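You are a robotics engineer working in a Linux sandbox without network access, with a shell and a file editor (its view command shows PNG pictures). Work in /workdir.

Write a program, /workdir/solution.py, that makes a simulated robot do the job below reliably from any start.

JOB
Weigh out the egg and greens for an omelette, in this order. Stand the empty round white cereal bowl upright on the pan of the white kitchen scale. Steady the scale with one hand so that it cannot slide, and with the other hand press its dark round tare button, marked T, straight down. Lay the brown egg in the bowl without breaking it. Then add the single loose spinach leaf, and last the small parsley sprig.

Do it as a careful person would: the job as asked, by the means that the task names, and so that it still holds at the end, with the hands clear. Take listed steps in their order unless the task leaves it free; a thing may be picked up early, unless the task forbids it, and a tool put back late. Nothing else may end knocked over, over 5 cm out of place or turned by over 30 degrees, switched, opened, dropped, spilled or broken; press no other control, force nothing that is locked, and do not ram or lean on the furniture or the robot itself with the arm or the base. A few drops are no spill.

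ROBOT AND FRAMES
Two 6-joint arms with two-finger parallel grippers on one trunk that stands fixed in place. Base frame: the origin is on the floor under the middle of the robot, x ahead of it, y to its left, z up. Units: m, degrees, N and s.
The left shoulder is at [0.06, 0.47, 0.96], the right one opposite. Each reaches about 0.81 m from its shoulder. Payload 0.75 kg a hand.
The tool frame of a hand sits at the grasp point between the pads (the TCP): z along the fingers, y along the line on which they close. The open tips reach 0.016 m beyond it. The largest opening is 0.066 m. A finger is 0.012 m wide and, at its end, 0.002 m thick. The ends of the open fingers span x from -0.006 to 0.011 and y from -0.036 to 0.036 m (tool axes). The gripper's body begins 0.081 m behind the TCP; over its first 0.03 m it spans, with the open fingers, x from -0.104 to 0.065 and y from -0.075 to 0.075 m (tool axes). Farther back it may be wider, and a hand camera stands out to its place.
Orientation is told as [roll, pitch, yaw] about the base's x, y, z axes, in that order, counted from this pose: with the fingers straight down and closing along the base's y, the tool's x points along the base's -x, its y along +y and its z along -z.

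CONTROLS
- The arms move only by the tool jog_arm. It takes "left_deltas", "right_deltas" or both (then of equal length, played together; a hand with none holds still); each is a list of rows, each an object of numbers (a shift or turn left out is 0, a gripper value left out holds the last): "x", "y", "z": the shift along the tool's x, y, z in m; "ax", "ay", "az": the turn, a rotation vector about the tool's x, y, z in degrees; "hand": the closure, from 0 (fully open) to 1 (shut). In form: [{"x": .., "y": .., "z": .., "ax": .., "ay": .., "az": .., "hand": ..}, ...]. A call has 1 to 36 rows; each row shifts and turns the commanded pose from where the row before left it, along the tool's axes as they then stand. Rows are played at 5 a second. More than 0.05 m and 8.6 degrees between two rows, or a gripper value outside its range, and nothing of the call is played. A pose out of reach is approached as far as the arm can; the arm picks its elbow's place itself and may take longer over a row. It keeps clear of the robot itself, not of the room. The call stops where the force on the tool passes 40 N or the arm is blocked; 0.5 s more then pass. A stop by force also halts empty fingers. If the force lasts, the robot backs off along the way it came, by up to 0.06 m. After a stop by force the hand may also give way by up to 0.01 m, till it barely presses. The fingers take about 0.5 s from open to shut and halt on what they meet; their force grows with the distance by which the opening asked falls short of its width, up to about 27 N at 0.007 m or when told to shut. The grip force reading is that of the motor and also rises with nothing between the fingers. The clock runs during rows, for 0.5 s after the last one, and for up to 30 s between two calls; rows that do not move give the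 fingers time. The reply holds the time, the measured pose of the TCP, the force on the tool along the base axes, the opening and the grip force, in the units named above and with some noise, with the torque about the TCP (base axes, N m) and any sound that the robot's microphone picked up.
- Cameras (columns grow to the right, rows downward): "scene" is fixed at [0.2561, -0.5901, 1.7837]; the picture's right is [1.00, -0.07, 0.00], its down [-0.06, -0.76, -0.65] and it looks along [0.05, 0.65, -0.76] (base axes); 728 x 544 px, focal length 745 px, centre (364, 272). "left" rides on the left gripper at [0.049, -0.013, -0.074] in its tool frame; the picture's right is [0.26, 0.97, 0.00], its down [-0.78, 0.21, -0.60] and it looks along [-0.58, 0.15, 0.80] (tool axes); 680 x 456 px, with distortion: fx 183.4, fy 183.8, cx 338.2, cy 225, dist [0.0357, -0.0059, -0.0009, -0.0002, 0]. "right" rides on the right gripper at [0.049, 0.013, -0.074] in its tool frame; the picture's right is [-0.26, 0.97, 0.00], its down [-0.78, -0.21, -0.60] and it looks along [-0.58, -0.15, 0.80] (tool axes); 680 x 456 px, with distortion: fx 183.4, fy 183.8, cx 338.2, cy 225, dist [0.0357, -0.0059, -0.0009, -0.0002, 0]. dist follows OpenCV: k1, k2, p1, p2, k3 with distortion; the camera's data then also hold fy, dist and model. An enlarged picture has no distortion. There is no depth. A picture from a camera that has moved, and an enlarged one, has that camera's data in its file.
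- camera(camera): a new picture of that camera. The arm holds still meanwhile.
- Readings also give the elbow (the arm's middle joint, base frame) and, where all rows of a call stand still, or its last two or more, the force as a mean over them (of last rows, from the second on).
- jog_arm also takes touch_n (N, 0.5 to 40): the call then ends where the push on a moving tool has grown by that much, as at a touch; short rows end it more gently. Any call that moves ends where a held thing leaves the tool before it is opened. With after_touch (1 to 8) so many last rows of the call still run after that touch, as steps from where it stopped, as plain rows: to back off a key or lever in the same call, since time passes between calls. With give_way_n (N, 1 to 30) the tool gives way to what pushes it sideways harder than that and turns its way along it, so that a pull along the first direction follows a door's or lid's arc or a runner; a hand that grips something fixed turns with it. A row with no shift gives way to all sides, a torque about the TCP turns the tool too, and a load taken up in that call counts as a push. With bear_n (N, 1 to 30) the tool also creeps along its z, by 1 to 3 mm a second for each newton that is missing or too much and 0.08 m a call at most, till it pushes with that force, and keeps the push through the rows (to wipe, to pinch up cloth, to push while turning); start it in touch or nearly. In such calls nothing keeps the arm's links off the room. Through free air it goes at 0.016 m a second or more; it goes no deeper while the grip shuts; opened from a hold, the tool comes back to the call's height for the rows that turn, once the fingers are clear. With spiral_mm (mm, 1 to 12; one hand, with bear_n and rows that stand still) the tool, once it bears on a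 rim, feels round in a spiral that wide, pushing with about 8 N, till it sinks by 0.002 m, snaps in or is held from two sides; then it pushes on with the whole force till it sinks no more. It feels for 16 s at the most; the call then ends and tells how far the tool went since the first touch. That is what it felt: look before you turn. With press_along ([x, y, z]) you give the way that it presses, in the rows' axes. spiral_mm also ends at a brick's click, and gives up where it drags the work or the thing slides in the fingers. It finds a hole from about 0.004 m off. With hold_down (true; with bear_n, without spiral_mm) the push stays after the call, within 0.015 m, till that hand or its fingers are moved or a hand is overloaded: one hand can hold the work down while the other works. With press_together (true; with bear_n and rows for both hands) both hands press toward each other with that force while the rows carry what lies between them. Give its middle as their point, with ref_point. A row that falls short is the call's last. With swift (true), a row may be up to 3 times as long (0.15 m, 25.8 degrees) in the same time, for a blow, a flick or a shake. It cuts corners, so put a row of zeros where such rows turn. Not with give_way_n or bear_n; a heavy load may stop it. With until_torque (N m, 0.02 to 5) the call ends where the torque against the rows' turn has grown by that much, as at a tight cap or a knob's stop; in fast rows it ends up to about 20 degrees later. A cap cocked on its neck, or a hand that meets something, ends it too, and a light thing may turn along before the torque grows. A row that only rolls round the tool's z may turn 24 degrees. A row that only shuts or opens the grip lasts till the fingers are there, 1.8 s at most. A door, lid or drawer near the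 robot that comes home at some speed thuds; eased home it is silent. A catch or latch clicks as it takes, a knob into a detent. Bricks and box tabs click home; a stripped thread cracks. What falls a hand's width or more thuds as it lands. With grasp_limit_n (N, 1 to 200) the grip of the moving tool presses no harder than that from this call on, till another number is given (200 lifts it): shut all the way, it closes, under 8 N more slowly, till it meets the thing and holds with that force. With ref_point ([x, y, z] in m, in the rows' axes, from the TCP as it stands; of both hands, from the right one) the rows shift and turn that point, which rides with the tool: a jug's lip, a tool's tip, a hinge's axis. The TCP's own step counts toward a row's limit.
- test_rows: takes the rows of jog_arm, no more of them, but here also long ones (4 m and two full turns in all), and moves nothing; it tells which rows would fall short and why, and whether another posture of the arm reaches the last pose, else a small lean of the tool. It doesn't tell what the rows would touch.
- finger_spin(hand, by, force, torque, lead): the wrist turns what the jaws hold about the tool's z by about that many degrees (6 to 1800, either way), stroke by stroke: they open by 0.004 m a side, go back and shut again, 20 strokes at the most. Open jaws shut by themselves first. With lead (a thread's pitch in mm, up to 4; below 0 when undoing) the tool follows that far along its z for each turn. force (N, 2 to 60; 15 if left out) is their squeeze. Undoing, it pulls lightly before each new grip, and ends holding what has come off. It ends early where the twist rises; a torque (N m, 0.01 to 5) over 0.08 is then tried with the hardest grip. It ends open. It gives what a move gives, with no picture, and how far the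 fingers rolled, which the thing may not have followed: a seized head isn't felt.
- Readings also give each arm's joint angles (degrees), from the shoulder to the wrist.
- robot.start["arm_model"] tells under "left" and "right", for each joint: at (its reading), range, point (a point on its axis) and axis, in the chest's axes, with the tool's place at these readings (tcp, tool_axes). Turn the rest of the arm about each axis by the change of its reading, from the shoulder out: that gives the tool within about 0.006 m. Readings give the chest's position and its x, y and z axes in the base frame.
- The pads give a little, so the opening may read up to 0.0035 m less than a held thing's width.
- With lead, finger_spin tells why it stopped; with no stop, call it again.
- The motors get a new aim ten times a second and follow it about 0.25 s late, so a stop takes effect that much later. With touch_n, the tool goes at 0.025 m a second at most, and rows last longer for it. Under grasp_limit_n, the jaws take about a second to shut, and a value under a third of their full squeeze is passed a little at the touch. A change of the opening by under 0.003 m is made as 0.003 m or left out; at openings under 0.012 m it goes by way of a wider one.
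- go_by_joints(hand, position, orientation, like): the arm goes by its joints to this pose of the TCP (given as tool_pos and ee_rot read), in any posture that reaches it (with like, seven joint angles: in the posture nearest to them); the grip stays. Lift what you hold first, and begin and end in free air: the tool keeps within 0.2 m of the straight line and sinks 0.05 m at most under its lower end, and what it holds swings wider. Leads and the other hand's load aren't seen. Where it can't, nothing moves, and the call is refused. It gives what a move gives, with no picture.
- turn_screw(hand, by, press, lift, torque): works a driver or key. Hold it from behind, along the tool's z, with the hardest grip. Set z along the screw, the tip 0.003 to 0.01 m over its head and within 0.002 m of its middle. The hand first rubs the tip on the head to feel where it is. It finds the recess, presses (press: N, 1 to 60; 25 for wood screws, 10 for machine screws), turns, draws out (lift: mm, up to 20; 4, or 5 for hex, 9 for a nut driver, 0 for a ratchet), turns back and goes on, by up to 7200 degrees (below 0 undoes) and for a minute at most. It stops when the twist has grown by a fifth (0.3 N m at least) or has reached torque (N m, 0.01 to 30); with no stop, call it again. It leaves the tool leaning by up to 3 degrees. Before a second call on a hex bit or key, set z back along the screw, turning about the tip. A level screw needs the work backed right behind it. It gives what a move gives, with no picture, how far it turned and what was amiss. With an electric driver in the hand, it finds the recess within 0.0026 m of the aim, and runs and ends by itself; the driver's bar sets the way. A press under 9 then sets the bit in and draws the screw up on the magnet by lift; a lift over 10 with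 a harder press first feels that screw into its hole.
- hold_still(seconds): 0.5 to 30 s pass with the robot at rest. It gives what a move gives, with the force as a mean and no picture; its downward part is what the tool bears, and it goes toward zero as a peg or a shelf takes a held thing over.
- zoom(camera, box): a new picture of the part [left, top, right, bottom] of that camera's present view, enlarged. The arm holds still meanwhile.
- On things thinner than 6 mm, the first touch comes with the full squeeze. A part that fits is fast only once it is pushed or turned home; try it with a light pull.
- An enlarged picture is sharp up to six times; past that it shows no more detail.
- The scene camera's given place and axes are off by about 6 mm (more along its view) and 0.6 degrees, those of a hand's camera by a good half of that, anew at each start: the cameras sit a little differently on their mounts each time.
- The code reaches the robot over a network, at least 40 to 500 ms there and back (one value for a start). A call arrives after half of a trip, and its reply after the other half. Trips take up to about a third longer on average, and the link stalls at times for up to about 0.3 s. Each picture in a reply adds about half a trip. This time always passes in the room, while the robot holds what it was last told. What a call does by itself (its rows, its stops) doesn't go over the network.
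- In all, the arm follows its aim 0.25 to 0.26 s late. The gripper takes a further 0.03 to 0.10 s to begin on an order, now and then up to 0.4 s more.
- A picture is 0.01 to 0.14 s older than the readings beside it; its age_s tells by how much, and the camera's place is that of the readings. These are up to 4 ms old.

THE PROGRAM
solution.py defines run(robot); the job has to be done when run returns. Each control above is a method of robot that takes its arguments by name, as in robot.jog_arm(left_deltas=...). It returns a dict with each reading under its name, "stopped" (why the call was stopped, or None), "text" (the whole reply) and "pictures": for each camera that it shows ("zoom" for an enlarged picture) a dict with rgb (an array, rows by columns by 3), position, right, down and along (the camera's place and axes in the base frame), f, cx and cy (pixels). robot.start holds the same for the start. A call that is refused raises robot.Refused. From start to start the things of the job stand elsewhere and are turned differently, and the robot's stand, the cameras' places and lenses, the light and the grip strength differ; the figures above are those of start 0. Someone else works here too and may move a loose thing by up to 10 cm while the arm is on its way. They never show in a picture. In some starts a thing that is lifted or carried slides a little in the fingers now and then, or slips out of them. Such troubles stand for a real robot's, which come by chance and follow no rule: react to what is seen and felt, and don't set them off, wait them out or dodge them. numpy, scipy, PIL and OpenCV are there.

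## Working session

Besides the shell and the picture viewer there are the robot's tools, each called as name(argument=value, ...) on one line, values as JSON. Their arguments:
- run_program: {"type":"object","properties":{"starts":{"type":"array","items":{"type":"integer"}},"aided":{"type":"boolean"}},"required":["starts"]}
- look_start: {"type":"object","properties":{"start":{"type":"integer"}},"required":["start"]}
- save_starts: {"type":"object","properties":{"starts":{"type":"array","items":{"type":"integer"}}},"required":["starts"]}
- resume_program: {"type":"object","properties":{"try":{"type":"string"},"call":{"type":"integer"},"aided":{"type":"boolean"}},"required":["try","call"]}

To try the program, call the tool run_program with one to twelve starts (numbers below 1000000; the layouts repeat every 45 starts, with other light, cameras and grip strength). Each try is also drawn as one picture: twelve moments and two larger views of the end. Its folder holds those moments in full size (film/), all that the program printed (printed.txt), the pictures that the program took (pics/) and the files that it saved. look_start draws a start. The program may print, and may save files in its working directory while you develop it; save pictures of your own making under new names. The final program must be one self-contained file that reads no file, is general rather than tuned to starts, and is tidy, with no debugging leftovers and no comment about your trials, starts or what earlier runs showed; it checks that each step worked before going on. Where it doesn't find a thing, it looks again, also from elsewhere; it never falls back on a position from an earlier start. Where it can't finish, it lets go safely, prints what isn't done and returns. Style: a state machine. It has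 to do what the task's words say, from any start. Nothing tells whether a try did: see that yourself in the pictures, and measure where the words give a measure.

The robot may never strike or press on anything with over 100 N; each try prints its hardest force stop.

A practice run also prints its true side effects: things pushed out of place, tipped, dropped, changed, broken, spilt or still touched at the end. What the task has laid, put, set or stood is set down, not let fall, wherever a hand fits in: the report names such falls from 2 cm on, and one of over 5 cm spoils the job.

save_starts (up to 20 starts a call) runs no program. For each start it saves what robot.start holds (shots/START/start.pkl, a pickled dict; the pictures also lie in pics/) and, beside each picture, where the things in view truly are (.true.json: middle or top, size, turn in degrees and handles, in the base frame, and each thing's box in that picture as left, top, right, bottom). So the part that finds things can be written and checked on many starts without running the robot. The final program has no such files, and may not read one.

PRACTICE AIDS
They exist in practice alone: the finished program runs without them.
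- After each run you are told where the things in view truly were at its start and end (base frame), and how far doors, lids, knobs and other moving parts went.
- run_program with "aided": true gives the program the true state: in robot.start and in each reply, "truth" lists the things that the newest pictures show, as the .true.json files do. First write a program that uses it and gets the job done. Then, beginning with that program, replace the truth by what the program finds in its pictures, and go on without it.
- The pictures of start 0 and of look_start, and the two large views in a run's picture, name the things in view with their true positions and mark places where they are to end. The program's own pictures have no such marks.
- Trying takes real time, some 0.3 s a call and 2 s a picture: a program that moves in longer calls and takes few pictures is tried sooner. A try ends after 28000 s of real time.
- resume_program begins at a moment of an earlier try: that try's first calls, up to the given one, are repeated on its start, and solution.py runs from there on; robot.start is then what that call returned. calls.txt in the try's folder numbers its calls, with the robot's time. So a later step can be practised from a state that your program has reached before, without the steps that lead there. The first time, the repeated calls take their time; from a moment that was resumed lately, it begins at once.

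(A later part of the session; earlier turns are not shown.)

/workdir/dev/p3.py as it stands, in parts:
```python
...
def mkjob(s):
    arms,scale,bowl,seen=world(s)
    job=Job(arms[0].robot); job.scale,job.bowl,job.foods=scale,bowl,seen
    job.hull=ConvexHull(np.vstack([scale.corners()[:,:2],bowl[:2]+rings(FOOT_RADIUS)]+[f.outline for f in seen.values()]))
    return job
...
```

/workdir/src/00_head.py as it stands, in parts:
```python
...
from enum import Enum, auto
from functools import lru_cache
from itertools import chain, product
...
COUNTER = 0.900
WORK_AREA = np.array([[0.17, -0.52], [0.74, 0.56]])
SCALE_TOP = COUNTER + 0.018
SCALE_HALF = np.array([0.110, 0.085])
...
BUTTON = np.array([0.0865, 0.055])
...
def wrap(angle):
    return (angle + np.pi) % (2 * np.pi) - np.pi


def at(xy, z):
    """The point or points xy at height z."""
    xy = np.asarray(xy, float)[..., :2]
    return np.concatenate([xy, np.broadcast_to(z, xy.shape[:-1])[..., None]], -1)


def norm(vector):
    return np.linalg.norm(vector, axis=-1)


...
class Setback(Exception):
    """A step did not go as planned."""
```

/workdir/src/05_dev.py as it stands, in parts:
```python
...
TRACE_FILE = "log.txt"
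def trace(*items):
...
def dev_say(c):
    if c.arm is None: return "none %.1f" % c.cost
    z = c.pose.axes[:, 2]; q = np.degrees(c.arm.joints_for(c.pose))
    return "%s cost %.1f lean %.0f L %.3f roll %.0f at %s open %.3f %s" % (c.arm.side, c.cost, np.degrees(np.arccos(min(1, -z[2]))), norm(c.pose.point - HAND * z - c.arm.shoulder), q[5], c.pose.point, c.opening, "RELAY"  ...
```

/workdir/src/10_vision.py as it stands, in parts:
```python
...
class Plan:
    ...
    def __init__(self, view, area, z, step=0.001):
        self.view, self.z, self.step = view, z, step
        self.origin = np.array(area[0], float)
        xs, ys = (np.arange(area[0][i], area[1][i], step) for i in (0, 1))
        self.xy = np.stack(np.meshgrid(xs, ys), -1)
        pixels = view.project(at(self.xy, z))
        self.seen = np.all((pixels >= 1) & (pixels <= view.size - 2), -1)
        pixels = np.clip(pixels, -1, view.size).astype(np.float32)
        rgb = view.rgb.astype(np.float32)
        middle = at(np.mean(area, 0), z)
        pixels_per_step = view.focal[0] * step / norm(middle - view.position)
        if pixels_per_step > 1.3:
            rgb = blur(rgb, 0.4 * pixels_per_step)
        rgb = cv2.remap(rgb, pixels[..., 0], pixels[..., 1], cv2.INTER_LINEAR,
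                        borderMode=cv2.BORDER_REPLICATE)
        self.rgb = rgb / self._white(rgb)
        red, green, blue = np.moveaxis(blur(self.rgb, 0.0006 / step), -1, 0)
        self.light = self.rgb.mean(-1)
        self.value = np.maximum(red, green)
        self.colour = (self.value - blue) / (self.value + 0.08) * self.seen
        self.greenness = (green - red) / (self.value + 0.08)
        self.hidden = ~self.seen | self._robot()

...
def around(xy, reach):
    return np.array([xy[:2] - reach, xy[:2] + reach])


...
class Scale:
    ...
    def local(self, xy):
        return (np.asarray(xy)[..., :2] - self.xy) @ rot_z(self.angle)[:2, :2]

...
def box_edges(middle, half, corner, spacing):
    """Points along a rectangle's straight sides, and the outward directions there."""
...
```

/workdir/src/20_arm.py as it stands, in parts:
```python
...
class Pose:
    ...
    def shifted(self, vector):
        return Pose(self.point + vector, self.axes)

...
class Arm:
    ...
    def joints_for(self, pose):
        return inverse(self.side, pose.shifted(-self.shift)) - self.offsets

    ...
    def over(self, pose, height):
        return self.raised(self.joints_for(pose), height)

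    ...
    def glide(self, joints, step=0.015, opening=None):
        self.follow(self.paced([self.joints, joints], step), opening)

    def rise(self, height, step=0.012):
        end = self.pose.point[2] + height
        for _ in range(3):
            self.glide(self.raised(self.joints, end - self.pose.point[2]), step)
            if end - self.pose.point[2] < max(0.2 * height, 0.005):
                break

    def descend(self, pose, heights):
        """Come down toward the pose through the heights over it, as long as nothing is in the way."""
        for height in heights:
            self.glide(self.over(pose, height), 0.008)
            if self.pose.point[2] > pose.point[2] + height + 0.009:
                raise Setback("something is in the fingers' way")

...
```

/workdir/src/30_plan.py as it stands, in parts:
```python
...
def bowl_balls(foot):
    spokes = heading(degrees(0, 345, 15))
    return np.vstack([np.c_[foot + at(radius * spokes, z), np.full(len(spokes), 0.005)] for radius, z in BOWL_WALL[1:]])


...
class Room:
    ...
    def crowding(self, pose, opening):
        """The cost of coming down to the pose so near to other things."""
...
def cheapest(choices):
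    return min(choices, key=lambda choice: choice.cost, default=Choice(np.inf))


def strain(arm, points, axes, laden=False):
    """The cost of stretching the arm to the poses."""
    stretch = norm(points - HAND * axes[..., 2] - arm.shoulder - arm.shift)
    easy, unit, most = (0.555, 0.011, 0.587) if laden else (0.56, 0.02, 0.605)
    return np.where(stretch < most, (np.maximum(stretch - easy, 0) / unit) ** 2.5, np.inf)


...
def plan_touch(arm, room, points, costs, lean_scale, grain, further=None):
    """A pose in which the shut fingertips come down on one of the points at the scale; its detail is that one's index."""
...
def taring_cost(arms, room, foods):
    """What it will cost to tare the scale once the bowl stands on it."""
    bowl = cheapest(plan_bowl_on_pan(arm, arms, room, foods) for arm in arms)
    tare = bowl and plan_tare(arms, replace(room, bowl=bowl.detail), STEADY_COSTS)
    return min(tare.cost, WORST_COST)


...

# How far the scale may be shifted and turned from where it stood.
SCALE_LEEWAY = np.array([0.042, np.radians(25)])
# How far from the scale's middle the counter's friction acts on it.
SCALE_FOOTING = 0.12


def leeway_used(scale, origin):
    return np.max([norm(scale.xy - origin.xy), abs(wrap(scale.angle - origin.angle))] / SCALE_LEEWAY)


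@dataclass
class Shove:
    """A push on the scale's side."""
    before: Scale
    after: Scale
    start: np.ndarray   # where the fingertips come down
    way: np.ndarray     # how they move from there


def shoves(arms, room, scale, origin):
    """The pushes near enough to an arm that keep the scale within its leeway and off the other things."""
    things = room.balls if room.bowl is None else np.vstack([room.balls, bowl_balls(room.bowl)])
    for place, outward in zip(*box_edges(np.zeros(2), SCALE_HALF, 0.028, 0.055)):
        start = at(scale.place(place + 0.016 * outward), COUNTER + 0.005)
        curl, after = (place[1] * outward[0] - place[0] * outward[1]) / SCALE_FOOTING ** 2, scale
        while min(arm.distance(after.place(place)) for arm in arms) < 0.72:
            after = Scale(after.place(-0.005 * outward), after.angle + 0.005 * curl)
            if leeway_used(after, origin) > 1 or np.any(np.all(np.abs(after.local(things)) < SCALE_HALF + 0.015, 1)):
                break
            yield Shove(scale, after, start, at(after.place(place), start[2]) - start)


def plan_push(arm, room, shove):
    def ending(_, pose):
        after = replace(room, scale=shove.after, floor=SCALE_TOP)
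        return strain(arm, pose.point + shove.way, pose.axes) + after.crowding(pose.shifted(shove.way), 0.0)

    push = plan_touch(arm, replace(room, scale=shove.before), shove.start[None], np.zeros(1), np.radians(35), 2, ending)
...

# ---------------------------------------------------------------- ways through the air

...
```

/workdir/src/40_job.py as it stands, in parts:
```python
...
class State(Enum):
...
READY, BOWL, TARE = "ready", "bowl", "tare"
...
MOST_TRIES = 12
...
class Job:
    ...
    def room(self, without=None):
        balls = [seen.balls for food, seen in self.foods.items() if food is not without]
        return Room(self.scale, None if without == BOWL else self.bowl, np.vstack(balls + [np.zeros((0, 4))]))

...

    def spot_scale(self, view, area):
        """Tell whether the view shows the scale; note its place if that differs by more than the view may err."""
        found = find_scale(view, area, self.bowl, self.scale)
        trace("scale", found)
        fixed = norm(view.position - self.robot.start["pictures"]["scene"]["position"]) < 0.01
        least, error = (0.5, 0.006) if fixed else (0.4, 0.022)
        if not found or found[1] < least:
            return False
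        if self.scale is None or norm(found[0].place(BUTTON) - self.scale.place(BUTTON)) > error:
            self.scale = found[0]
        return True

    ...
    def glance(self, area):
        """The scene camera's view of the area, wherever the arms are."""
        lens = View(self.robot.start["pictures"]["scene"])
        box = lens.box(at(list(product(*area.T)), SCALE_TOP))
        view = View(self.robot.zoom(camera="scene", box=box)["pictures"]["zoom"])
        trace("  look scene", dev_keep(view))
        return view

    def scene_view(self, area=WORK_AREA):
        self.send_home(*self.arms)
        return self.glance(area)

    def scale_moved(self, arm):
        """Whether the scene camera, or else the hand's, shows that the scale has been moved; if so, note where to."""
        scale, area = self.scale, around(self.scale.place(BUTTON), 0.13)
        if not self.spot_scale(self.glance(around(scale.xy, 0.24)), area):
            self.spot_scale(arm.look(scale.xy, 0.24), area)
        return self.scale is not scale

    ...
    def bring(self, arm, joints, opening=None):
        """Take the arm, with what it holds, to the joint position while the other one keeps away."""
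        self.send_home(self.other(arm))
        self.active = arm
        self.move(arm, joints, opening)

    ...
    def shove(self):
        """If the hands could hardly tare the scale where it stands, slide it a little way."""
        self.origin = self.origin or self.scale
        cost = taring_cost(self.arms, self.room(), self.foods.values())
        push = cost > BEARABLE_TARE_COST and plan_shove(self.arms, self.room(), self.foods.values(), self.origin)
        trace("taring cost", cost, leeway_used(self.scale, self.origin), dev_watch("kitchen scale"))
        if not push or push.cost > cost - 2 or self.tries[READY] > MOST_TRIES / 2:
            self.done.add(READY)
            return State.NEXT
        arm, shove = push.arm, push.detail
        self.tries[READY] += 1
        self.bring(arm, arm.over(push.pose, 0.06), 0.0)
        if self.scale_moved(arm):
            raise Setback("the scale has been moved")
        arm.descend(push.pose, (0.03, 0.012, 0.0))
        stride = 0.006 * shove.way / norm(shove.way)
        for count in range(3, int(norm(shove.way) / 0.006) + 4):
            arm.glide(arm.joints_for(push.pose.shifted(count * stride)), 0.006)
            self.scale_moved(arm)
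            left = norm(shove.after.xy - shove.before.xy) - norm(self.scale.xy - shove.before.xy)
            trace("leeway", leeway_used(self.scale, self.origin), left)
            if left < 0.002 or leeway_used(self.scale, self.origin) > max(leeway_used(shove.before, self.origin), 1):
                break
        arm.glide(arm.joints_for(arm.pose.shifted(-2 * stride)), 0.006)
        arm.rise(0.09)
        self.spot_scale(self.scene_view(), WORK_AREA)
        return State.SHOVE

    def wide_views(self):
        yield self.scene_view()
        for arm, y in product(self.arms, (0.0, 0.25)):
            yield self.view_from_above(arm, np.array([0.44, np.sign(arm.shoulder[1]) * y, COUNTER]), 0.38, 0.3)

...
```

run_program(starts=[31,76], aided=true)

```text
start 31: the program ran to its end; ended at 265 s after 126 calls; force stops 0; side effects: scale was pushed out of place; picture: runs/037_start31/film.png
truly, at the start (base frame, m): cereal bowl middle [0.512, 0.19, 0.934], turned -84.0 degrees; kitchen scale pan top [0.576, -0.121, 0.918], turned 93.0 degrees; kitchen scale middle [0.594, -0.12, 0.909], turned 93.0 degrees; kitchen scale tare button middle [0.677, -0.06, 0.919], slid to -0.0 (shut 0.0, open 0.002); egg middle [0.382, -0.253, 0.919], turned -66.0 degrees; spinach leaf middle [0.512, -0.369, 0.904], turned 134.0 degrees; parsley sprig middle [0.375, -0.017, 0.921], turned 148.0 degrees
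truly, at the end (base frame, m): cereal bowl middle [0.582, -0.18, 0.952], turned -115.0 degrees; kitchen scale pan top [0.581, -0.176, 0.918], turned 101.0 degrees; kitchen scale middle [0.599, -0.173, 0.909], turned 101.0 degrees; kitchen scale tare button middle [0.673, -0.102, 0.919], slid to -0.0 (shut 0.0, open 0.002); egg middle [0.382, -0.253, 0.919], turned -66.0 degrees; spinach leaf middle [0.512, -0.369, 0.904], turned 134.0 degrees; parsley sprig middle [0.375, -0.017, 0.921], turned 148.0 degrees; china garlic spoon middle [0.685, 0.545, 0.916], turned -59.0 degrees
truly, parts that move: kitchen scale tare button slides from 0 (shut) to 2 (open) mm: -0 at the start, -0 to -0 on the way, -0 at the end; top right island drawer slides from 0 (shut) to 475 (open) mm: 0 at the start, 0 to 0 on the way, 0 at the end; dial turns from 0 (shut) to 355 (open) degrees: 0 at the start, 0 to 0 on the way, 0 at the end; second right island drawer slides from 0 (shut) to 475 (open) mm: 0 at the start, 0 to 0 on the way, 0 at the end; third right island drawer slides from 0 (shut) to 475 (open) mm: 0 at the start, 0 to 0 on the way, 0 at the end
While taring the scale: the hands do not reach the button and the casing together.
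While taring the scale: the hands do not reach the button and the casing together.
While taring the scale: the hands do not reach the button and the casing together.
Not done: taring the scale; laying the egg in the bowl; adding the spinach leaf; adding the parsley sprig.

start 76: the program ran to its end; ended at 419 s after 266 calls; force stops 0; side effects: none; picture: runs/037_start76/film.png
truly, at the start (base frame, m): cereal bowl middle [0.512, 0.19, 0.934], turned -84.0 degrees; kitchen scale pan top [0.576, -0.121, 0.918], turned 93.0 degrees; kitchen scale middle [0.594, -0.12, 0.909], turned 93.0 degrees; kitchen scale tare button middle [0.677, -0.06, 0.919], slid to -0.0 (shut 0.0, open 0.002); egg middle [0.382, -0.253, 0.919], turned -66.0 degrees; spinach leaf middle [0.512, -0.369, 0.904], turned 134.0 degrees; parsley sprig middle [0.375, -0.017, 0.921], turned 148.0 degrees
truly, at the end (base frame, m): cereal bowl middle [0.541, -0.108, 0.952], turned -119.0 degrees; kitchen scale pan top [0.549, -0.104, 0.918], turned 121.0 degrees; kitchen scale middle [0.564, -0.094, 0.909], turned 121.0 degrees; kitchen scale tare button middle [0.609, -0.003, 0.919], slid to -0.0 (shut 0.0, open 0.002); egg middle [0.549, -0.097, 0.945], turned -61.0 degrees; spinach leaf middle [0.549, -0.128, 0.944], turned -161.0 degrees; parsley sprig middle [0.516, -0.102, 0.968], turned -135.0 degrees
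truly, parts that move: kitchen scale tare button slides from 0 (shut) to 2 (open) mm: -0 at the start, -0 to 2 on the way, -0 at the end; top right island drawer slides from 0 (shut) to 475 (open) mm: 0 at the start, 0 to 0 on the way, 0 at the end; dial turns from 0 (shut) to 355 (open) degrees: 0 at the start, 0 to 0 on the way, 0 at the end; second right island drawer slides from 0 (shut) to 475 (open) mm: 0 at the start, 0 to 0 on the way, 0 at the end; third right island drawer slides from 0 (shut) to 475 (open) mm: 0 at the start, 0 to 0 on the way, 0 at the end
While standing the bowl on the scale: it slid in the fingers and was set back.
All done.
```

```bash
cd /workdir; for s in 31 76; do echo "### $s"; sed -n '/===== SHOVE/,/===== LOOK/p' runs/037_start$s/log.txt | grep -v -e "miss" -e "  look" | sed -e 's/np.float64//g; s/np.float32//g; s/array//g; s/Scale(xy=//g' | cut -c1-330 | awk '/^series/ {print; next} {print substr($0,1,150)}' | head -110; done
```

```text
### 31
===== SHOVE cereal bowl
series left [(([ 0.5888, -0.0295,  0.905 ]), ([ 0.0025, -0.0509,  0.    ]), ([ 0.5956, -0.1653]), angle=(0.0500061628009088))), (([ 0.6826, -0.2621,  0.905 ]), ([0.0066, 0.1311, 0.    ]), ([ 0.5772, -0.0932]), angle=(0.47708949613424223)))] ['right cost 7.0 lean 40 L 0.568 roll 0 at [ 0.5859 -0.0319  0.9227] open 0.000 None', 'r
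series right [(([ 0.5888, -0.0295,  0.905 ]), ([ 0.002 , -0.0409,  0.    ]), ([ 0.5951, -0.1553]), angle=(0.0500061628009088))), (([ 0.7238, -0.206 ,  0.905 ]), ([-0.0591, -0.0155,  0.    ]), ([ 0.5601, -0.155 ]), angle=(-0.08853550386575788)))] ['left cost 6.7 lean 56 L 0.558 roll -1 at [ 0.5826 -0.0236  0.921 ] open 0.000 None
taring cost 40.0000 0.0000 kitchen scale
  jog right 44.0000 27 [ 0.5898 -0.0341  0.9745] L 0.577 F 6 3.4000 o 0.0000   | [0.594, -0.12, 0.909] tilt 0 yaw 93.0
scale (([ 0.5946, -0.1298]), angle=(0.05133897872451833)), (0.8333671))
  jog right 45.8000 4 [ 0.586  -0.0322  0.951 ] L 0.575 F 5 3.9000 o 0.0000   | [0.594, -0.12, 0.909] tilt 0 yaw 93.0
  jog right 47.1000 4 [ 0.5856 -0.0326  0.9351] L 0.577 F 33 -3.9000 o 0.0000   | [0.594, -0.12, 0.909] tilt 0 yaw 93.0
  jog right 48.6000 3 [ 0.5861 -0.031   0.925 ] L 0.575 F 19 0.7000 o 0.0000   | [0.594, -0.12, 0.909] tilt 0 yaw 93.0
  jog right 50.2000 5 [ 0.5824 -0.0384  0.9249] L 0.569 F 33 5.0000 o 0.0000   | [0.595, -0.127, 0.909] tilt 0 yaw 96.0
scale (([ 0.5951, -0.1372]), angle=(0.0936848943284806)), (0.8297626))
leeway 0.0000 0.0350
  jog right 52.2000 5 [ 0.5885 -0.0574  0.9252] L 0.563 F 32 5.7000 o 0.0000   | [0.592, -0.147, 0.909] tilt 0 yaw 90.0
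scale (([ 0.5928, -0.1566]), angle=(6.277649647870028)), (0.83648163))
leeway 0.6262 0.0087
  jog right 53.6000 2 [ 0.5871 -0.0602  0.9251] L 0.560 F 32 5.8000 o 0.0000   | [0.592, -0.15, 0.909] tilt 0 yaw 90.0
scale (([ 0.5923, -0.1595]), angle=(6.288192391015993)), (0.83397794))
leeway 0.6262 0.0087
  jog right 55.2000 3 [ 0.5859 -0.0656  0.9252] L 0.555 F 30 6.2000 o 0.0000   | [0.592, -0.155, 0.909] tilt 0 yaw 91.0
scale (([ 0.5918, -0.1646]), angle=(0.011198545438298358)), (0.836368))
leeway 0.8175 0.0007
  jog right 57.1000 4 [ 0.587  -0.0616  0.9216] L 0.559 F 25 4.1000 o 0.0000   | [0.592, -0.155, 0.909] tilt 0 yaw 91.0
  jog right 59.5000 9 [ 0.5878 -0.0639  0.9902] L 0.560 F 7 -7.2000 o 0.0000   | [0.592, -0.155, 0.909] tilt 0 yaw 91.0
  jog right 60.6000 3 [ 0.587  -0.0647  1.0124] L 0.560 F 8 -8.0000 o 0.0000   | [0.592, -0.155, 0.909] tilt 0 yaw 91.0
  jog right 65.4000 21 [ 0.3113 -0.4821  1.1513] L 0.465 F 16 9.2000 o 0.0000   | [0.592, -0.155, 0.909] tilt 0 yaw 91.0
scale (([ 0.5912, -0.1656]), angle=(0.012992812447042904)), (0.96634173))
===== SHOVE cereal bowl
series left [(([ 0.5087, -0.0646,  0.905 ]), ([-0.0021, -0.0234,  0.    ]), ([ 0.5919, -0.1696]), angle=(0.039670767660520585))), (([ 0.6778, -0.2673,  0.905 ]), ([0.0079, 0.131 , 0.    ]), ([ 0.5743, -0.0973]), angle=(0.46675410099385406)))] ['right cost 0.7 lean 24 L 0.545 roll 0 at [ 0.5096 -0.0637  0.9231] open 0.000 None', 
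series right [(([ 0.7185, -0.2202,  0.905 ]), ([-0.0407, -0.0084,  0.    ]), ([ 0.5718, -0.1643]), angle=(-0.06796812122836832)))] ['right cost 9.0 lean 40 L 0.584 roll 1 at [ 0.7149 -0.2216  0.9227] open 0.000 None'] 40.0000
taring cost 40.0000 0.8175 kitchen scale
  jog right 86.7000 20 [ 0.508  -0.0658  0.9579] L 0.551 F 24 -3.1000 o 0.0000   | [0.592, -0.155, 0.909] tilt 0 yaw 91.0
scale (([ 0.5918, -0.165 ]), angle=(0.012098155622976704)), (0.9955438))
  jog right 88.0000 2 [ 0.5103 -0.0626  0.9542] L 0.553 F 28 -5.6000 o 0.0000   | [0.592, -0.155, 0.909] tilt 0 yaw 91.0
  jog right 89.4000 4 [ 0.5105 -0.0624  0.9346] L 0.553 F 7 1.4000 o 0.0000   | [0.592, -0.155, 0.909] tilt 0 yaw 91.0
  jog right 90.6000 3 [ 0.5088 -0.0646  0.9226] L 0.552 F 6 4.9000 o 0.0000   | [0.592, -0.155, 0.909] tilt 0 yaw 91.0
  jog right 92.0000 4 [ 0.5047 -0.076   0.9238] L 0.541 F 29 2.4000 o 0.0000   | [0.592, -0.159, 0.909] tilt 0 yaw 93.0 MOVED kitchen scale [0.592, -0
scale (([ 0.5925, -0.1691]), angle=(0.05584520981290102)), (0.9404762))
leeway 0.8175 0.0050
  jog right 93.6000 3 [ 0.5059 -0.085   0.9259] L 0.536 F 26 3.6000 o 0.0000   | [0.594, -0.163, 0.909] tilt 0 yaw 95.0 MOVED kitchen scale [0.592, -0
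scale (([ 0.5947, -0.1733]), angle=(0.09088535092138944)), (0.95156187))
leeway 0.8175 0.0050
  jog right 95.2000 3 [ 0.5065 -0.0934  0.9273] L 0.532 F 26 3.7000 o 0.0000   | [0.596, -0.167, 0.909] tilt 0 yaw 97.0 MOVED kitchen scale [0.594, -0
scale (([ 0.5966, -0.177 ]), angle=(0.12785754642950173)), (0.9702381))
leeway 0.8175 0.0050
  jog right 96.8000 3 [ 0.5061 -0.0967  0.9273] L 0.527 F 27 6.2000 o 0.0000   | [0.597, -0.169, 0.909] tilt 0 yaw 98.0
scale (([ 0.5974, -0.1787]), angle=(0.14605011169617674)), (0.96996963))
leeway 0.8175 0.0050
  jog right 98.6000 4 [ 0.5104 -0.0916  0.9209] L 0.536 F 23 1.8000 o 0.0000   | [0.597, -0.169, 0.909] tilt 0 yaw 99.0
  jog right 101.0000 9 [ 0.5107 -0.0922  1.004 ] L 0.537 F 15 -1.4000 o 0.0000   | [0.597, -0.169, 0.909] tilt 0 yaw 99.0
  jog right 105.4000 19 [ 0.3134 -0.4825  1.1513] L 0.467 F 16 9.1000 o 0.0000   | [0.597, -0.169, 0.909] tilt 0 yaw 99.0
scale (([ 0.5969, -0.1796]), angle=(0.1499815706188578)), (0.97659975))
===== SHOVE cereal bowl
series left [(([ 0.5087, -0.0646,  0.905 ]), ([-0.0021, -0.0234,  0.    ]), ([ 0.5919, -0.1696]), angle=(0.039670767660520585))), (([ 0.6778, -0.2673,  0.905 ]), ([0.0079, 0.131 , 0.    ]), ([ 0.5743, -0.0973]), angle=(0.46675410099385406)))] ['right cost 0.7 lean 24 L 0.545 roll 0 at [ 0.5096 -0.0637  0.9231] open 0.000 None', 
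series right [(([ 0.7185, -0.2202,  0.905 ]), ([-0.0407, -0.0084,  0.    ]), ([ 0.5718, -0.1643]), angle=(-0.06796812122836832)))] ['right cost 9.0 lean 40 L 0.584 roll 1 at [ 0.7149 -0.2216  0.9227] open 0.000 None'] 40.0000
taring cost 40.0000 0.8175 kitchen scale
  jog right 128.0000 20 [ 0.5052 -0.0637  0.9648] L 0.551 F 25 -3.0000 o 0.0000   | [0.597, -0.169, 0.909] tilt 0 yaw 99.0
scale (([ 0.5976, -0.1792]), angle=(0.1516269839655139)), (1.0))
  jog right 129.6000 3 [ 0.5102 -0.0615  0.9543] L 0.552 F 27 -3.7000 o 0.0000   | [0.597, -0.169, 0.909] tilt 0 yaw 99.0
  jog right 131.0000 4 [ 0.51   -0.0638  0.9368] L 0.553 F 15 0.0000 o 0.0000   | [0.597, -0.169, 0.909] tilt 0 yaw 99.0
  jog right 132.2000 3 [ 0.5103 -0.0637  0.9241] L 0.554 F 5 5.2000 o 0.0000   | [0.597, -0.169, 0.909] tilt 0 yaw 99.0
  jog right 133.7000 5 [ 0.5038 -0.0783  0.9203] L 0.540 F 27 2.4000 o 0.0000   | [0.597, -0.169, 0.909] tilt 0 yaw 99.0
scale (([ 0.5976, -0.1792]), angle=(0.1522468714055522)), (0.98100644))
leeway 0.8175 0.0050
  jog right 135.3000 3 [ 0.5053 -0.0862  0.9203] L 0.536 F 26 1.5000 o 0.0000   | [0.597, -0.169, 0.909] tilt 0 yaw 99.0
scale (([ 0.5975, -0.1792]), angle=(0.1521498493546861)), (0.95238096))
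leeway 0.8175 0.0050
  jog right 136.9000 3 [ 0.5074 -0.0949  0.9212] L 0.532 F 26 1.2000 o 0.0000   | [0.598, -0.17, 0.909] tilt 0 yaw 100.0
scale (([ 0.5982, -0.1807]), angle=(0.16577453338203083)), (0.9318681))
leeway 0.8175 0.0050
  jog right 138.4000 2 [ 0.5065 -0.1002  0.9225] L 0.528 F 27 1.9000 o 0.0000   | [0.599, -0.173, 0.909] tilt 0 yaw 101.0 MOVED kitchen scale [0.596, 
scale (([ 0.5989, -0.1828]), angle=(0.18817150441769837)), (0.937994))
leeway 0.8175 0.0050
  jog right 140.2000 4 [ 0.5095 -0.0902  0.9276] L 0.536 F 24 -2.8000 o 0.0000   | [0.599, -0.173, 0.909] tilt 0 yaw 101.0
  jog right 142.6000 9 [ 0.508  -0.0899  1.0177] L 0.537 F 13 -0.7000 o 0.0000   | [0.599, -0.173, 0.909] tilt 0 yaw 101.0
  jog right 146.9000 19 [ 0.3114 -0.4821  1.152 ] L 0.467 F 16 10.4000 o 0.0000   | [0.599, -0.173, 0.909] tilt 0 yaw 101.0
scale (([ 0.5981, -0.1833]), angle=(0.18653031279225218)), (0.9744882))
===== SHOVE cereal bowl
taring cost 40.0000 1.2635 kitchen scale
===== NEXT cereal bowl
===== LOOK cereal bowl
### 76
===== SHOVE cereal bowl
series left [(([ 0.5787, -0.0158,  0.905 ]), ([ 0.0025, -0.0509,  0.    ]), ([ 0.5852, -0.1517]), angle=(0.04819168615795344))), (([ 0.672 , -0.2486,  0.905 ]), ([0.0068, 0.131 , 0.    ]), ([ 0.567 , -0.0795]), angle=(0.4752750194912869)))] ['right cost 6.8 lean 40 L 0.569 roll -2 at [ 0.5758 -0.0183  0.9227] open 0.000 None', '
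series right [(([ 0.5787, -0.0158,  0.905 ]), ([ 0.002, -0.041,  0.   ]), ([ 0.5847, -0.1417]), angle=(0.04819168615795344))), (([ 0.7133, -0.1926,  0.905 ]), ([-0.0592, -0.0154,  0.    ]), ([ 0.5498, -0.1413]), angle=(-0.09034998050871323)))] ['left cost 6.7 lean 56 L 0.541 roll -2 at [ 0.5725 -0.01    0.921 ] open 0.000 None',
taring cost 40.0000 0.0000 kitchen scale
  jog right 49.2000 23 [ 0.5754 -0.0162  0.9779] L 0.575 F 30 -3.4000 o 0.0000   | [0.594, -0.12, 0.909] tilt 0 yaw 93.0
scale (([ 0.5839, -0.1165]), angle=(0.04918969420125732)), (0.8789921))
  jog right 51.2000 5 [ 0.5766 -0.0158  0.9541] L 0.575 F 11 6.8000 o 0.0000   | [0.594, -0.12, 0.909] tilt 0 yaw 93.0
  jog right 52.5000 4 [ 0.575  -0.018   0.9322] L 0.574 F 12 0.8000 o 0.0000   | [0.594, -0.12, 0.909] tilt 0 yaw 93.0
  jog right 53.7000 3 [ 0.5755 -0.0183  0.927 ] L 0.575 F 24 1.5000 o 0.0000   | [0.594, -0.12, 0.909] tilt 0 yaw 93.0
  jog right 55.3000 5 [ 0.5727 -0.0238  0.927 ] L 0.566 F 33 7.2000 o 0.0000   | [0.593, -0.125, 0.909] tilt 0 yaw 94.0
scale (([ 0.5833, -0.1216]), angle=(0.07079733259792326)), (0.83671486))
leeway 0.0000 0.0350
  jog right 57.1000 5 [ 0.5779 -0.0428  0.9269] L 0.560 F 31 7.1000 o 0.0000   | [0.589, -0.145, 0.909] tilt 0 yaw 88.0
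scale (([ 0.5784, -0.1408]), angle=(6.2390077693910975)), (0.8288182))
leeway 0.5861 0.0104
  jog right 58.7000 3 [ 0.5766 -0.047   0.9268] L 0.557 F 32 10.0000 o 0.0000   | [0.588, -0.149, 0.909] tilt 0 yaw 88.0
scale (([ 0.5777, -0.1447]), angle=(6.248109527140575)), (0.83727884))
leeway 0.5861 0.0104
  jog right 60.2000 3 [ 0.5757 -0.0506  0.9269] L 0.554 F 31 10.2000 o 0.0000   | [0.588, -0.152, 0.909] tilt 0 yaw 89.0
scale (([ 0.5775, -0.1485]), angle=(6.253448485027861)), (0.83928573))
leeway 0.7705 0.0026
  jog right 61.8000 3 [ 0.5798 -0.0627  0.9267] L 0.550 F 31 12.9000 o 0.0000   | [0.583, -0.164, 0.909] tilt 0 yaw 83.0
scale (([ 0.5731, -0.1604]), angle=(6.154546639080696)), (0.83549345))
leeway 1.0695 -0.0099
  jog right 63.5000 4 [ 0.5825 -0.0591  0.9239] L 0.556 F 24 6.9000 o 0.0000   | [0.583, -0.164, 0.909] tilt 0 yaw 83.0
  jog right 65.9000 9 [ 0.5842 -0.0625  0.9839] L 0.558 F 18 -1.6000 o 0.0000   | [0.583, -0.165, 0.909] tilt 0 yaw 83.0
  jog right 67.2000 4 [ 0.5828 -0.0635  1.0148] L 0.557 F 20 -0.5000 o 0.0000   | [0.583, -0.165, 0.909] tilt 0 yaw 83.0
  jog right 72.0000 21 [ 0.3032 -0.4696  1.1508] L 0.464 F 15 8.9000 o 0.0000   | [0.583, -0.165, 0.909] tilt 0 yaw 83.0
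scale (([ 0.5726, -0.1614]), angle=(6.16005822618659)), (0.9775798))
===== SHOVE cereal bowl
series left [(([ 0.6414, -0.2711,  0.905 ]), ([0.0299, 0.1355, 0.    ]), ([ 0.5663, -0.0814]), angle=(6.610102194636244)))] ['right cost 3.7 lean 48 L 0.498 roll -14 at [ 0.641  -0.2813  0.9201] open 0.000 None'] 17.9233
series right [(([ 0.5601, -0.2606,  0.905 ]), ([0.0046, 0.0357, 0.    ]), ([ 0.5756, -0.1406]), angle=(6.154546639080696))), (([ 0.6933, -0.2133,  0.905 ]), ([-0.0545, -0.0042,  0.    ]), ([ 0.5461, -0.1352]), angle=(6.035796639080697)))] ['right cost 0.2 lean 8 L 0.544 roll -2 at [ 0.5649 -0.2586  0.9219] open 0.000 None', 'rig
taring cost 40.0000 1.0695 kitchen scale
  jog right 95.2000 17 [ 0.6404 -0.2843  0.9554] L 0.506 F 20 -0.2000 o 0.0000   | [0.583, -0.165, 0.909] tilt 0 yaw 83.0
scale (([ 0.5729, -0.1611]), angle=(6.158213228987792)), (0.99648803))
  jog right 96.6000 2 [ 0.6428 -0.2808  0.9503] L 0.508 F 20 1.3000 o 0.0000   | [0.583, -0.165, 0.909] tilt 0 yaw 83.0
  jog right 98.0000 4 [ 0.6429 -0.2805  0.9346] L 0.507 F 7 5.9000 o 0.0000   | [0.583, -0.165, 0.909] tilt 0 yaw 83.0
  jog right 99.1000 3 [ 0.6392 -0.281   0.9183] L 0.507 F 11 2.7000 o 0.0000   | [0.583, -0.165, 0.909] tilt 0 yaw 83.0
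  jog right 100.8000 5 [ 0.6449 -0.2654  0.9183] L 0.514 F 21 3.5000 o 0.0000   | [0.583, -0.165, 0.909] tilt 0 yaw 83.0
scale (([ 0.5729, -0.1611]), angle=(6.158173391402822)), (0.96489716))
leeway 1.0695 0.0793
  jog right 102.3000 3 [ 0.6476 -0.2609  0.919 ] L 0.517 F 22 1.1000 o 0.0000   | [0.583, -0.162, 0.909] tilt 0 yaw 84.0
scale (([ 0.573 , -0.1589]), angle=(6.179237859475331)), (0.96179324))
leeway 1.0695 0.0793
  jog right 103.9000 3 [ 0.6471 -0.2529  0.9203] L 0.518 F 22 0.8000 o 0.0000   | [0.582, -0.157, 0.909] tilt 0 yaw 86.0 MOVED kitchen scale [0.583, -
scale (([ 0.5715, -0.1531]), angle=(6.215196947050322)), (0.9573792))
leeway 0.9138 0.0719
  jog right 105.5000 3 [ 0.6493 -0.2461  0.9212] L 0.521 F 20 1.7000 o 0.0000   | [0.581, -0.152, 0.909] tilt 0 yaw 88.0 MOVED kitchen scale [0.582, -
scale (([ 0.571 , -0.1489]), angle=(6.250394640710351)), (0.9476289))
leeway 0.8214 0.0676
  jog right 106.8000 2 [ 0.6504 -0.2405  0.9207] L 0.523 F 22 1.1000 o 0.0000   | [0.58, -0.149, 0.909] tilt 0 yaw 90.0
scale (([ 0.5703, -0.1453]), angle=(6.278549364586416)), (0.95676214))
leeway 0.7494 0.0639
  jog right 108.4000 3 [ 0.6505 -0.2348  0.9193] L 0.525 F 17 2.8000 o 0.0000   | [0.579, -0.145, 0.909] tilt 0 yaw 92.0 MOVED kitchen scale [0.581, -
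scale (([ 0.5692, -0.1421]), angle=(0.02139337694999082)), (0.9518778))
leeway 0.7494 0.0639
  jog right 110.0000 3 [ 0.6527 -0.2273  0.9194] L 0.529 F 24 -0.1000 o 0.0000   | [0.578, -0.141, 0.909] tilt 0 yaw 94.0 MOVED kitchen scale [0.579, 
scale (([ 0.5683, -0.1376]), angle=(0.060881046616843425)), (0.9053739))
leeway 0.6153 0.0560
  jog right 111.3000 2 [ 0.6537 -0.2227  0.9203] L 0.531 F 23 0.5000 o 0.0000   | [0.578, -0.138, 0.909] tilt 0 yaw 95.0
scale (([ 0.5679, -0.1346]), angle=(0.08709556679018221)), (0.89444804))
leeway 0.6153 0.0560
  jog right 112.9000 3 [ 0.6563 -0.2168  0.9207] L 0.534 F 23 1.2000 o 0.0000   | [0.578, -0.135, 0.909] tilt 0 yaw 97.0 MOVED kitchen scale [0.578, -
scale (([ 0.5676, -0.1316]), angle=(0.11935638694424479)), (0.86358386))
leeway 0.5196 0.0500
  jog right 114.2000 2 [ 0.6559 -0.2123  0.9198] L 0.535 F 22 1.1000 o 0.0000   | [0.576, -0.132, 0.909] tilt 0 yaw 98.0
scale (([ 0.5663, -0.1288]), angle=(0.14153759001894117)), (0.8411638))
leeway 0.5196 0.0500
  jog right 116.0000 3 [ 0.6575 -0.2035  0.9199] L 0.541 F 12 2.1000 o 0.0000   | [0.575, -0.127, 0.909] tilt 0 yaw 101.0 MOVED kitchen scale [0.578, 
scale (([ 0.5647, -0.1242]), angle=(0.18520432391112718)), (0.83068156))
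leeway 0.4814 0.0421
  jog right 117.3000 2 [ 0.66   -0.1992  0.9205] L 0.543 F 22 2.6000 o 0.0000   | [0.575, -0.125, 0.909] tilt 0 yaw 102.0
scale (([ 0.5645, -0.1221]), angle=(0.20704299219549693)), (0.82497096))
leeway 0.4814 0.0421
  jog right 118.7000 2 [ 0.6601 -0.1947  0.9206] L 0.545 F 26 0.4000 o 0.0000   | [0.574, -0.123, 0.909] tilt 0 yaw 103.0 MOVED kitchen scale [0.575, 
scale (([ 0.5635, -0.1196]), angle=(0.23061975350006236)), (0.82485074))
leeway 0.4809 0.0374
  jog right 120.3000 3 [ 0.6613 -0.1876  0.9199] L 0.548 F 24 2.1000 o 0.0000   | [0.572, -0.119, 0.909] tilt 0 yaw 106.0 MOVED kitchen scale [0.574, 
scale (([ 0.5621, -0.1157]), angle=(0.2679121470180683)), (0.82520866))
leeway 0.5120 0.0333
  jog right 121.8000 3 [ 0.663  -0.1808  0.9198] L 0.551 F 28 2.0000 o 0.0000   | [0.571, -0.115, 0.909] tilt 0 yaw 108.0 MOVED kitchen scale [0.572, 
scale (([ 0.5612, -0.1123]), angle=(0.30393150015311765)), (0.82433856))
leeway 0.5861 0.0297
  jog right 123.2000 2 [ 0.6642 -0.1758  0.9199] L 0.554 F 28 0.9000 o 0.0000   | [0.571, -0.113, 0.909] tilt 0 yaw 109.0
scale (([ 0.5606, -0.1098]), angle=(0.3299144156883844)), (0.83017933))
leeway 0.5861 0.0297
  jog right 124.5000 2 [ 0.6657 -0.1703  0.9205] L 0.557 F 28 0.3000 o 0.0000   | [0.57, -0.11, 0.909] tilt 0 yaw 111.0 MOVED kitchen scale [0.571, -0
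scale (([ 0.56  , -0.1073]), angle=(0.3561411608432323)), (0.8319737))
leeway 0.7058 0.0246
  jog right 126.1000 3 [ 0.6669 -0.1646  0.9205] L 0.561 F 25 1.0000 o 0.0000   | [0.569, -0.108, 0.909] tilt 0 yaw 112.0
scale (([ 0.5593, -0.1046]), angle=(0.3867399207422164)), (0.84140325))
leeway 0.7058 0.0246
  jog right 127.6000 3 [ 0.6688 -0.1588  0.9204] L 0.564 F 29 0.8000 o 0.0000   | [0.569, -0.105, 0.909] tilt 0 yaw 114.0 MOVED kitchen scale [0.57, -
scale (([ 0.5585, -0.102 ]), angle=(0.41745039410229806)), (0.847211))
leeway 0.8463 0.0191
  jog right 129.2000 3 [ 0.67   -0.1529  0.9204] L 0.567 F 21 0.6000 o 0.0000   | [0.568, -0.102, 0.909] tilt 0 yaw 116.0
scale (([ 0.5576, -0.0994]), angle=(0.4469525295166473)), (0.84224945))
leeway 0.8463 0.0191
  jog right 130.8000 3 [ 0.6706 -0.1453  0.9203] L 0.571 F 31 1.1000 o 0.0000   | [0.566, -0.099, 0.909] tilt 0 yaw 118.0 MOVED kitchen scale [0.569, 
scale (([ 0.5562, -0.0962]), angle=(0.4856285787573215)), (0.828126))
leeway 1.0025 0.0130
  jog right 132.1000 2 [ 0.6719 -0.1407  0.9199] L 0.574 F 31 0.3000 o 0.0000   | [0.566, -0.097, 0.909] tilt 0 yaw 119.0
scale (([ 0.5557, -0.0945]), angle=(0.508174563591062)), (0.817258))
leeway 1.0025 0.0130
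  jog right 133.6000 3 [ 0.6724 -0.1357  0.9197] L 0.576 F 19 2.4000 o 0.0000   | [0.565, -0.095, 0.909] tilt 0 yaw 121.0 MOVED kitchen scale [0.566, 
scale (([ 0.5548, -0.0923]), angle=(0.5352715831513849)), (0.81109035))
leeway 1.1163 0.0088
  jog right 135.3000 4 [ 0.6686 -0.1389  0.9185] L 0.570 F 33 0.0000 o 0.0000   | [0.564, -0.095, 0.909] tilt 0 yaw 121.0
  jog right 137.7000 9 [ 0.6685 -0.1427  0.9974] L 0.569 F 15 -3.5000 o 0.0000   | [0.564, -0.095, 0.909] tilt 0 yaw 121.0
  jog right 142.3000 20 [ 0.302  -0.4671  1.1564] L 0.466 F 16 9.9000 o 0.0000   | [0.564, -0.095, 0.909] tilt 0 yaw 121.0
```

```bash
cd /workdir; python3 - <<'EOF'
p='src/30_plan.py'; s=open(p).read()
a=s.index("# How far the scale may be shifted and turned from where it stood.")
b=s.index("# ---------------------------------------------------------------- ways through the air")
s=s[:a]+'''# How far the scale may be shifted and turned from where it stood.
SCALE_LEEWAY = np.array([0.043, np.radians(25)])
# How far from the scale's middle the counter's friction acts on it.
SCALE_FOOTING = 0.094


def leeway_used(scale, origin):
    return np.max([norm(scale.xy - origin.xy), abs(wrap(scale.angle - origin.angle))] / SCALE_LEEWAY)


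def plan_shove(arms, room, foods, origin):
    """The push on the scale's side after which it is easiest to tare; its detail is the fingertips' way."""
    things = room.balls if room.bowl is None else np.vstack([room.balls, bowl_balls(room.bowl)])
    plans = []
    for place, outward in zip(*box_edges(np.zeros(2), SCALE_HALF, 0.028, 0.055)):
        curl, scale = (place[1] * outward[0] - place[0] * outward[1]) / SCALE_FOOTING ** 2, room.scale
        while leeway_used(scale, origin) < 1:
            scale = Scale(scale.place(-0.001 * outward), scale.angle + 0.001 * curl)
        if scale is room.scale or np.any(np.all(np.abs(scale.local(things)) < SCALE_HALF + 0.015, 1)):
            continue
        after = replace(room, scale=scale)
        start = at(room.scale.place(place + 0.016 * outward), COUNTER + 0.005)
        way = at(scale.place(place), start[2]) - start

        def ending(arm, _, pose):
            pose = pose.shifted(way)
            return strain(arm, pose.point, pose.axes) + replace(after, floor=SCALE_TOP).crowding(pose, 0.0)

        push = cheapest(plan_touch(arm, room, start[None], np.zeros(1), np.radians(35), 2, partial(ending, arm))
                        for arm in arms)
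        if push:
            plans.append(replace(push, cost=0.3 * push.cost + taring_cost(arms, after, foods), detail=way))
            trace("shove", place, scale, dev_say(push), plans[-1].cost)
    return cheapest(plans)


'''+s[b:]
open(p,'w').write(s)
p='src/00_head.py'; s=open(p).read()
s=s.replace("from functools import lru_cache","from functools import lru_cache, partial")
open(p,'w').write(s)
p='src/40_job.py'; s=open(p).read()
a=s.index("        if not push or push.cost > cost - 2")
b=s.index("    def wide_views(self):")
s=s[:a]+'''        if not push or push.cost > cost or self.tries[READY] > MOST_TRIES / 2:
            self.done.add(READY)
            return State.NEXT
        arm, stride = push.arm, 0.005 * push.detail / norm(push.detail)
        self.tries[READY] += 1
        self.bring(arm, arm.over(push.pose, 0.06), 0.0)
        if self.scale_moved(arm):
            raise Setback("the scale has been moved")
        arm.descend(push.pose, (0.03, 0.012, 0.0))
        for count in range(3, int(norm(push.detail) / norm(stride)) + 4):
            arm.glide(arm.joints_for(push.pose.shifted(count * stride)), 0.006)
            seen = self.spot_scale(self.glance(around(self.scale.xy, 0.24)), around(self.scale.place(BUTTON), 0.13), 0.0)
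            trace("leeway", leeway_used(self.scale, self.origin))
            if not seen or leeway_used(self.scale, self.origin) > 0.96:
                break
        arm.glide(arm.joints_for(arm.pose.shifted(-3 * stride)), 0.006)
        arm.rise(0.09)
        self.spot_scale(self.scene_view(), WORK_AREA, 0.0)
        return State.SHOVE

'''+s[b:]
s=s.replace('''    def spot_scale(self, view, area):
        """Tell whether the view shows the scale; note its place if that differs by more than the view may err."""''','''    def spot_scale(self, view, area, slack=0.006):
        """Tell whether the view shows the scale; note its place if that differs by more than the view may err."""''')
s=s.replace("least, error = (0.5, 0.006) if fixed else (0.4, 0.022)","least, error = (0.5, slack) if fixed else (0.4, slack + 0.016)")
open(p,'w').write(s)
EOF
python3 build.py; cat > dev/p16.py <<'EOF'
exec(open('/workdir/dev/p3.py').read().split("if __name__")[0])
job=mkjob(31); TRACE_FILE=None
for xy in ([0.594,-0.120],[0.604,-0.130]):
    job.scale=Scale(np.array(xy),0.051)
    t0=time.time(); p=plan_shove(job.arms,job.room(),job.foods.values(),job.scale); print(p.cost,time.time()-t0)
EOF
python3 dev/p16.py | cut -c1-220
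```

```text
built 2012 lines
shove [-0.11 -0.06] Scale(xy=array([ 0.64, -0.11]), angle=np.float64(0.3348388411045725)) right cost 0.1 lean 8 L 0.505 roll -0 at [ 0.48 -0.18  0.92] open 0.000 0 40.0159
shove [-0.11  0.  ] Scale(xy=array([ 0.64, -0.12]), angle=np.float64(0.051)) right cost 0.2 lean 16 L 0.506 roll 0 at [ 0.47 -0.12  0.92] open 0.000 0 40.0627
shove [-0.11  0.06] Scale(xy=array([ 0.64, -0.12]), angle=np.float64(-0.23283884110457237)) right cost 1.0 lean 32 L 0.498 roll 50 at [ 0.46 -0.07  0.92] open 0.000 0 40.3003
shove [-0.08 -0.09] Scale(xy=array([ 0.6 , -0.08]), angle=np.float64(-0.3573295608872792)) right cost 0.1 lean 8 L 0.521 roll -0 at [ 0.52 -0.22  0.92] open 0.000 0 40.0157
shove [ 0.   -0.09] Scale(xy=array([ 0.59, -0.08]), angle=np.float64(0.051)) right cost 0.6 lean 24 L 0.534 roll 0 at [ 0.6  -0.22  0.92] open 0.000 0 40.1731
shove [ 0.08 -0.09] Scale(xy=array([ 0.58, -0.08]), angle=np.float64(0.45932956088727894)) right cost 8.3 lean 48 L 0.553 roll -2 at [ 0.68 -0.23  0.92] open 0.000 0 24.6098
shove [-0.08  0.09] Scale(xy=array([ 0.6 , -0.16]), angle=np.float64(0.45932956088727894)) right cost 0.9 lean 24 L 0.571 roll 0 at [ 0.51 -0.02  0.92] open 0.000 0 40.2685
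shove [0.   0.09] Scale(xy=array([ 0.6 , -0.16]), angle=np.float64(0.051)) right cost 6.9 lean 40 L 0.574 roll 0 at [ 0.59 -0.02  0.92] open 0.000 0 42.0571
24.60984698723987 20.118603944778442
shove [-0.11 -0.06] Scale(xy=array([ 0.65, -0.12]), angle=np.float64(0.3348388411045725)) right cost 0.1 lean 8 L 0.507 roll 0 at [ 0.49 -0.19  0.92] open 0.000 0 40.0253
shove [-0.11  0.  ] Scale(xy=array([ 0.65, -0.13]), angle=np.float64(0.051)) right cost 0.2 lean 16 L 0.508 roll -0 at [ 0.48 -0.13  0.92] open 0.000 0 40.0627
shove [-0.11  0.06] Scale(xy=array([ 0.65, -0.13]), angle=np.float64(-0.23283884110457237)) right cost 1.0 lean 32 L 0.498 roll 50 at [ 0.47 -0.08  0.92] open 0.000 0 40.3113
shove [-0.08 -0.09] Scale(xy=array([ 0.61, -0.09]), angle=np.float64(-0.3573295608872792)) right cost 0.1 lean 8 L 0.525 roll -0 at [ 0.53 -0.23  0.92] open 0.000 0 40.0157
shove [ 0.   -0.09] Scale(xy=array([ 0.6 , -0.09]), angle=np.float64(0.051)) right cost 0.6 lean 24 L 0.539 roll 0 at [ 0.61 -0.23  0.92] open 0.000 0 40.1742
shove [ 0.08 -0.09] Scale(xy=array([ 0.59, -0.09]), angle=np.float64(0.45932956088727894)) right cost 9.7 lean 48 L 0.558 roll -1 at [ 0.69 -0.24  0.92] open 0.000 0 26.3414
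shove [-0.08  0.09] Scale(xy=array([ 0.61, -0.17]), angle=np.float64(0.45932956088727894)) right cost 0.9 lean 24 L 0.571 roll 0 at [ 0.52 -0.03  0.92] open 0.000 0 40.2708
shove [0.   0.09] Scale(xy=array([ 0.61, -0.17]), angle=np.float64(0.051)) right cost 7.0 lean 40 L 0.576 roll -0 at [ 0.6  -0.03  0.92] open 0.000 0 42.0875
26.341409119163274 19.65573239326477
```

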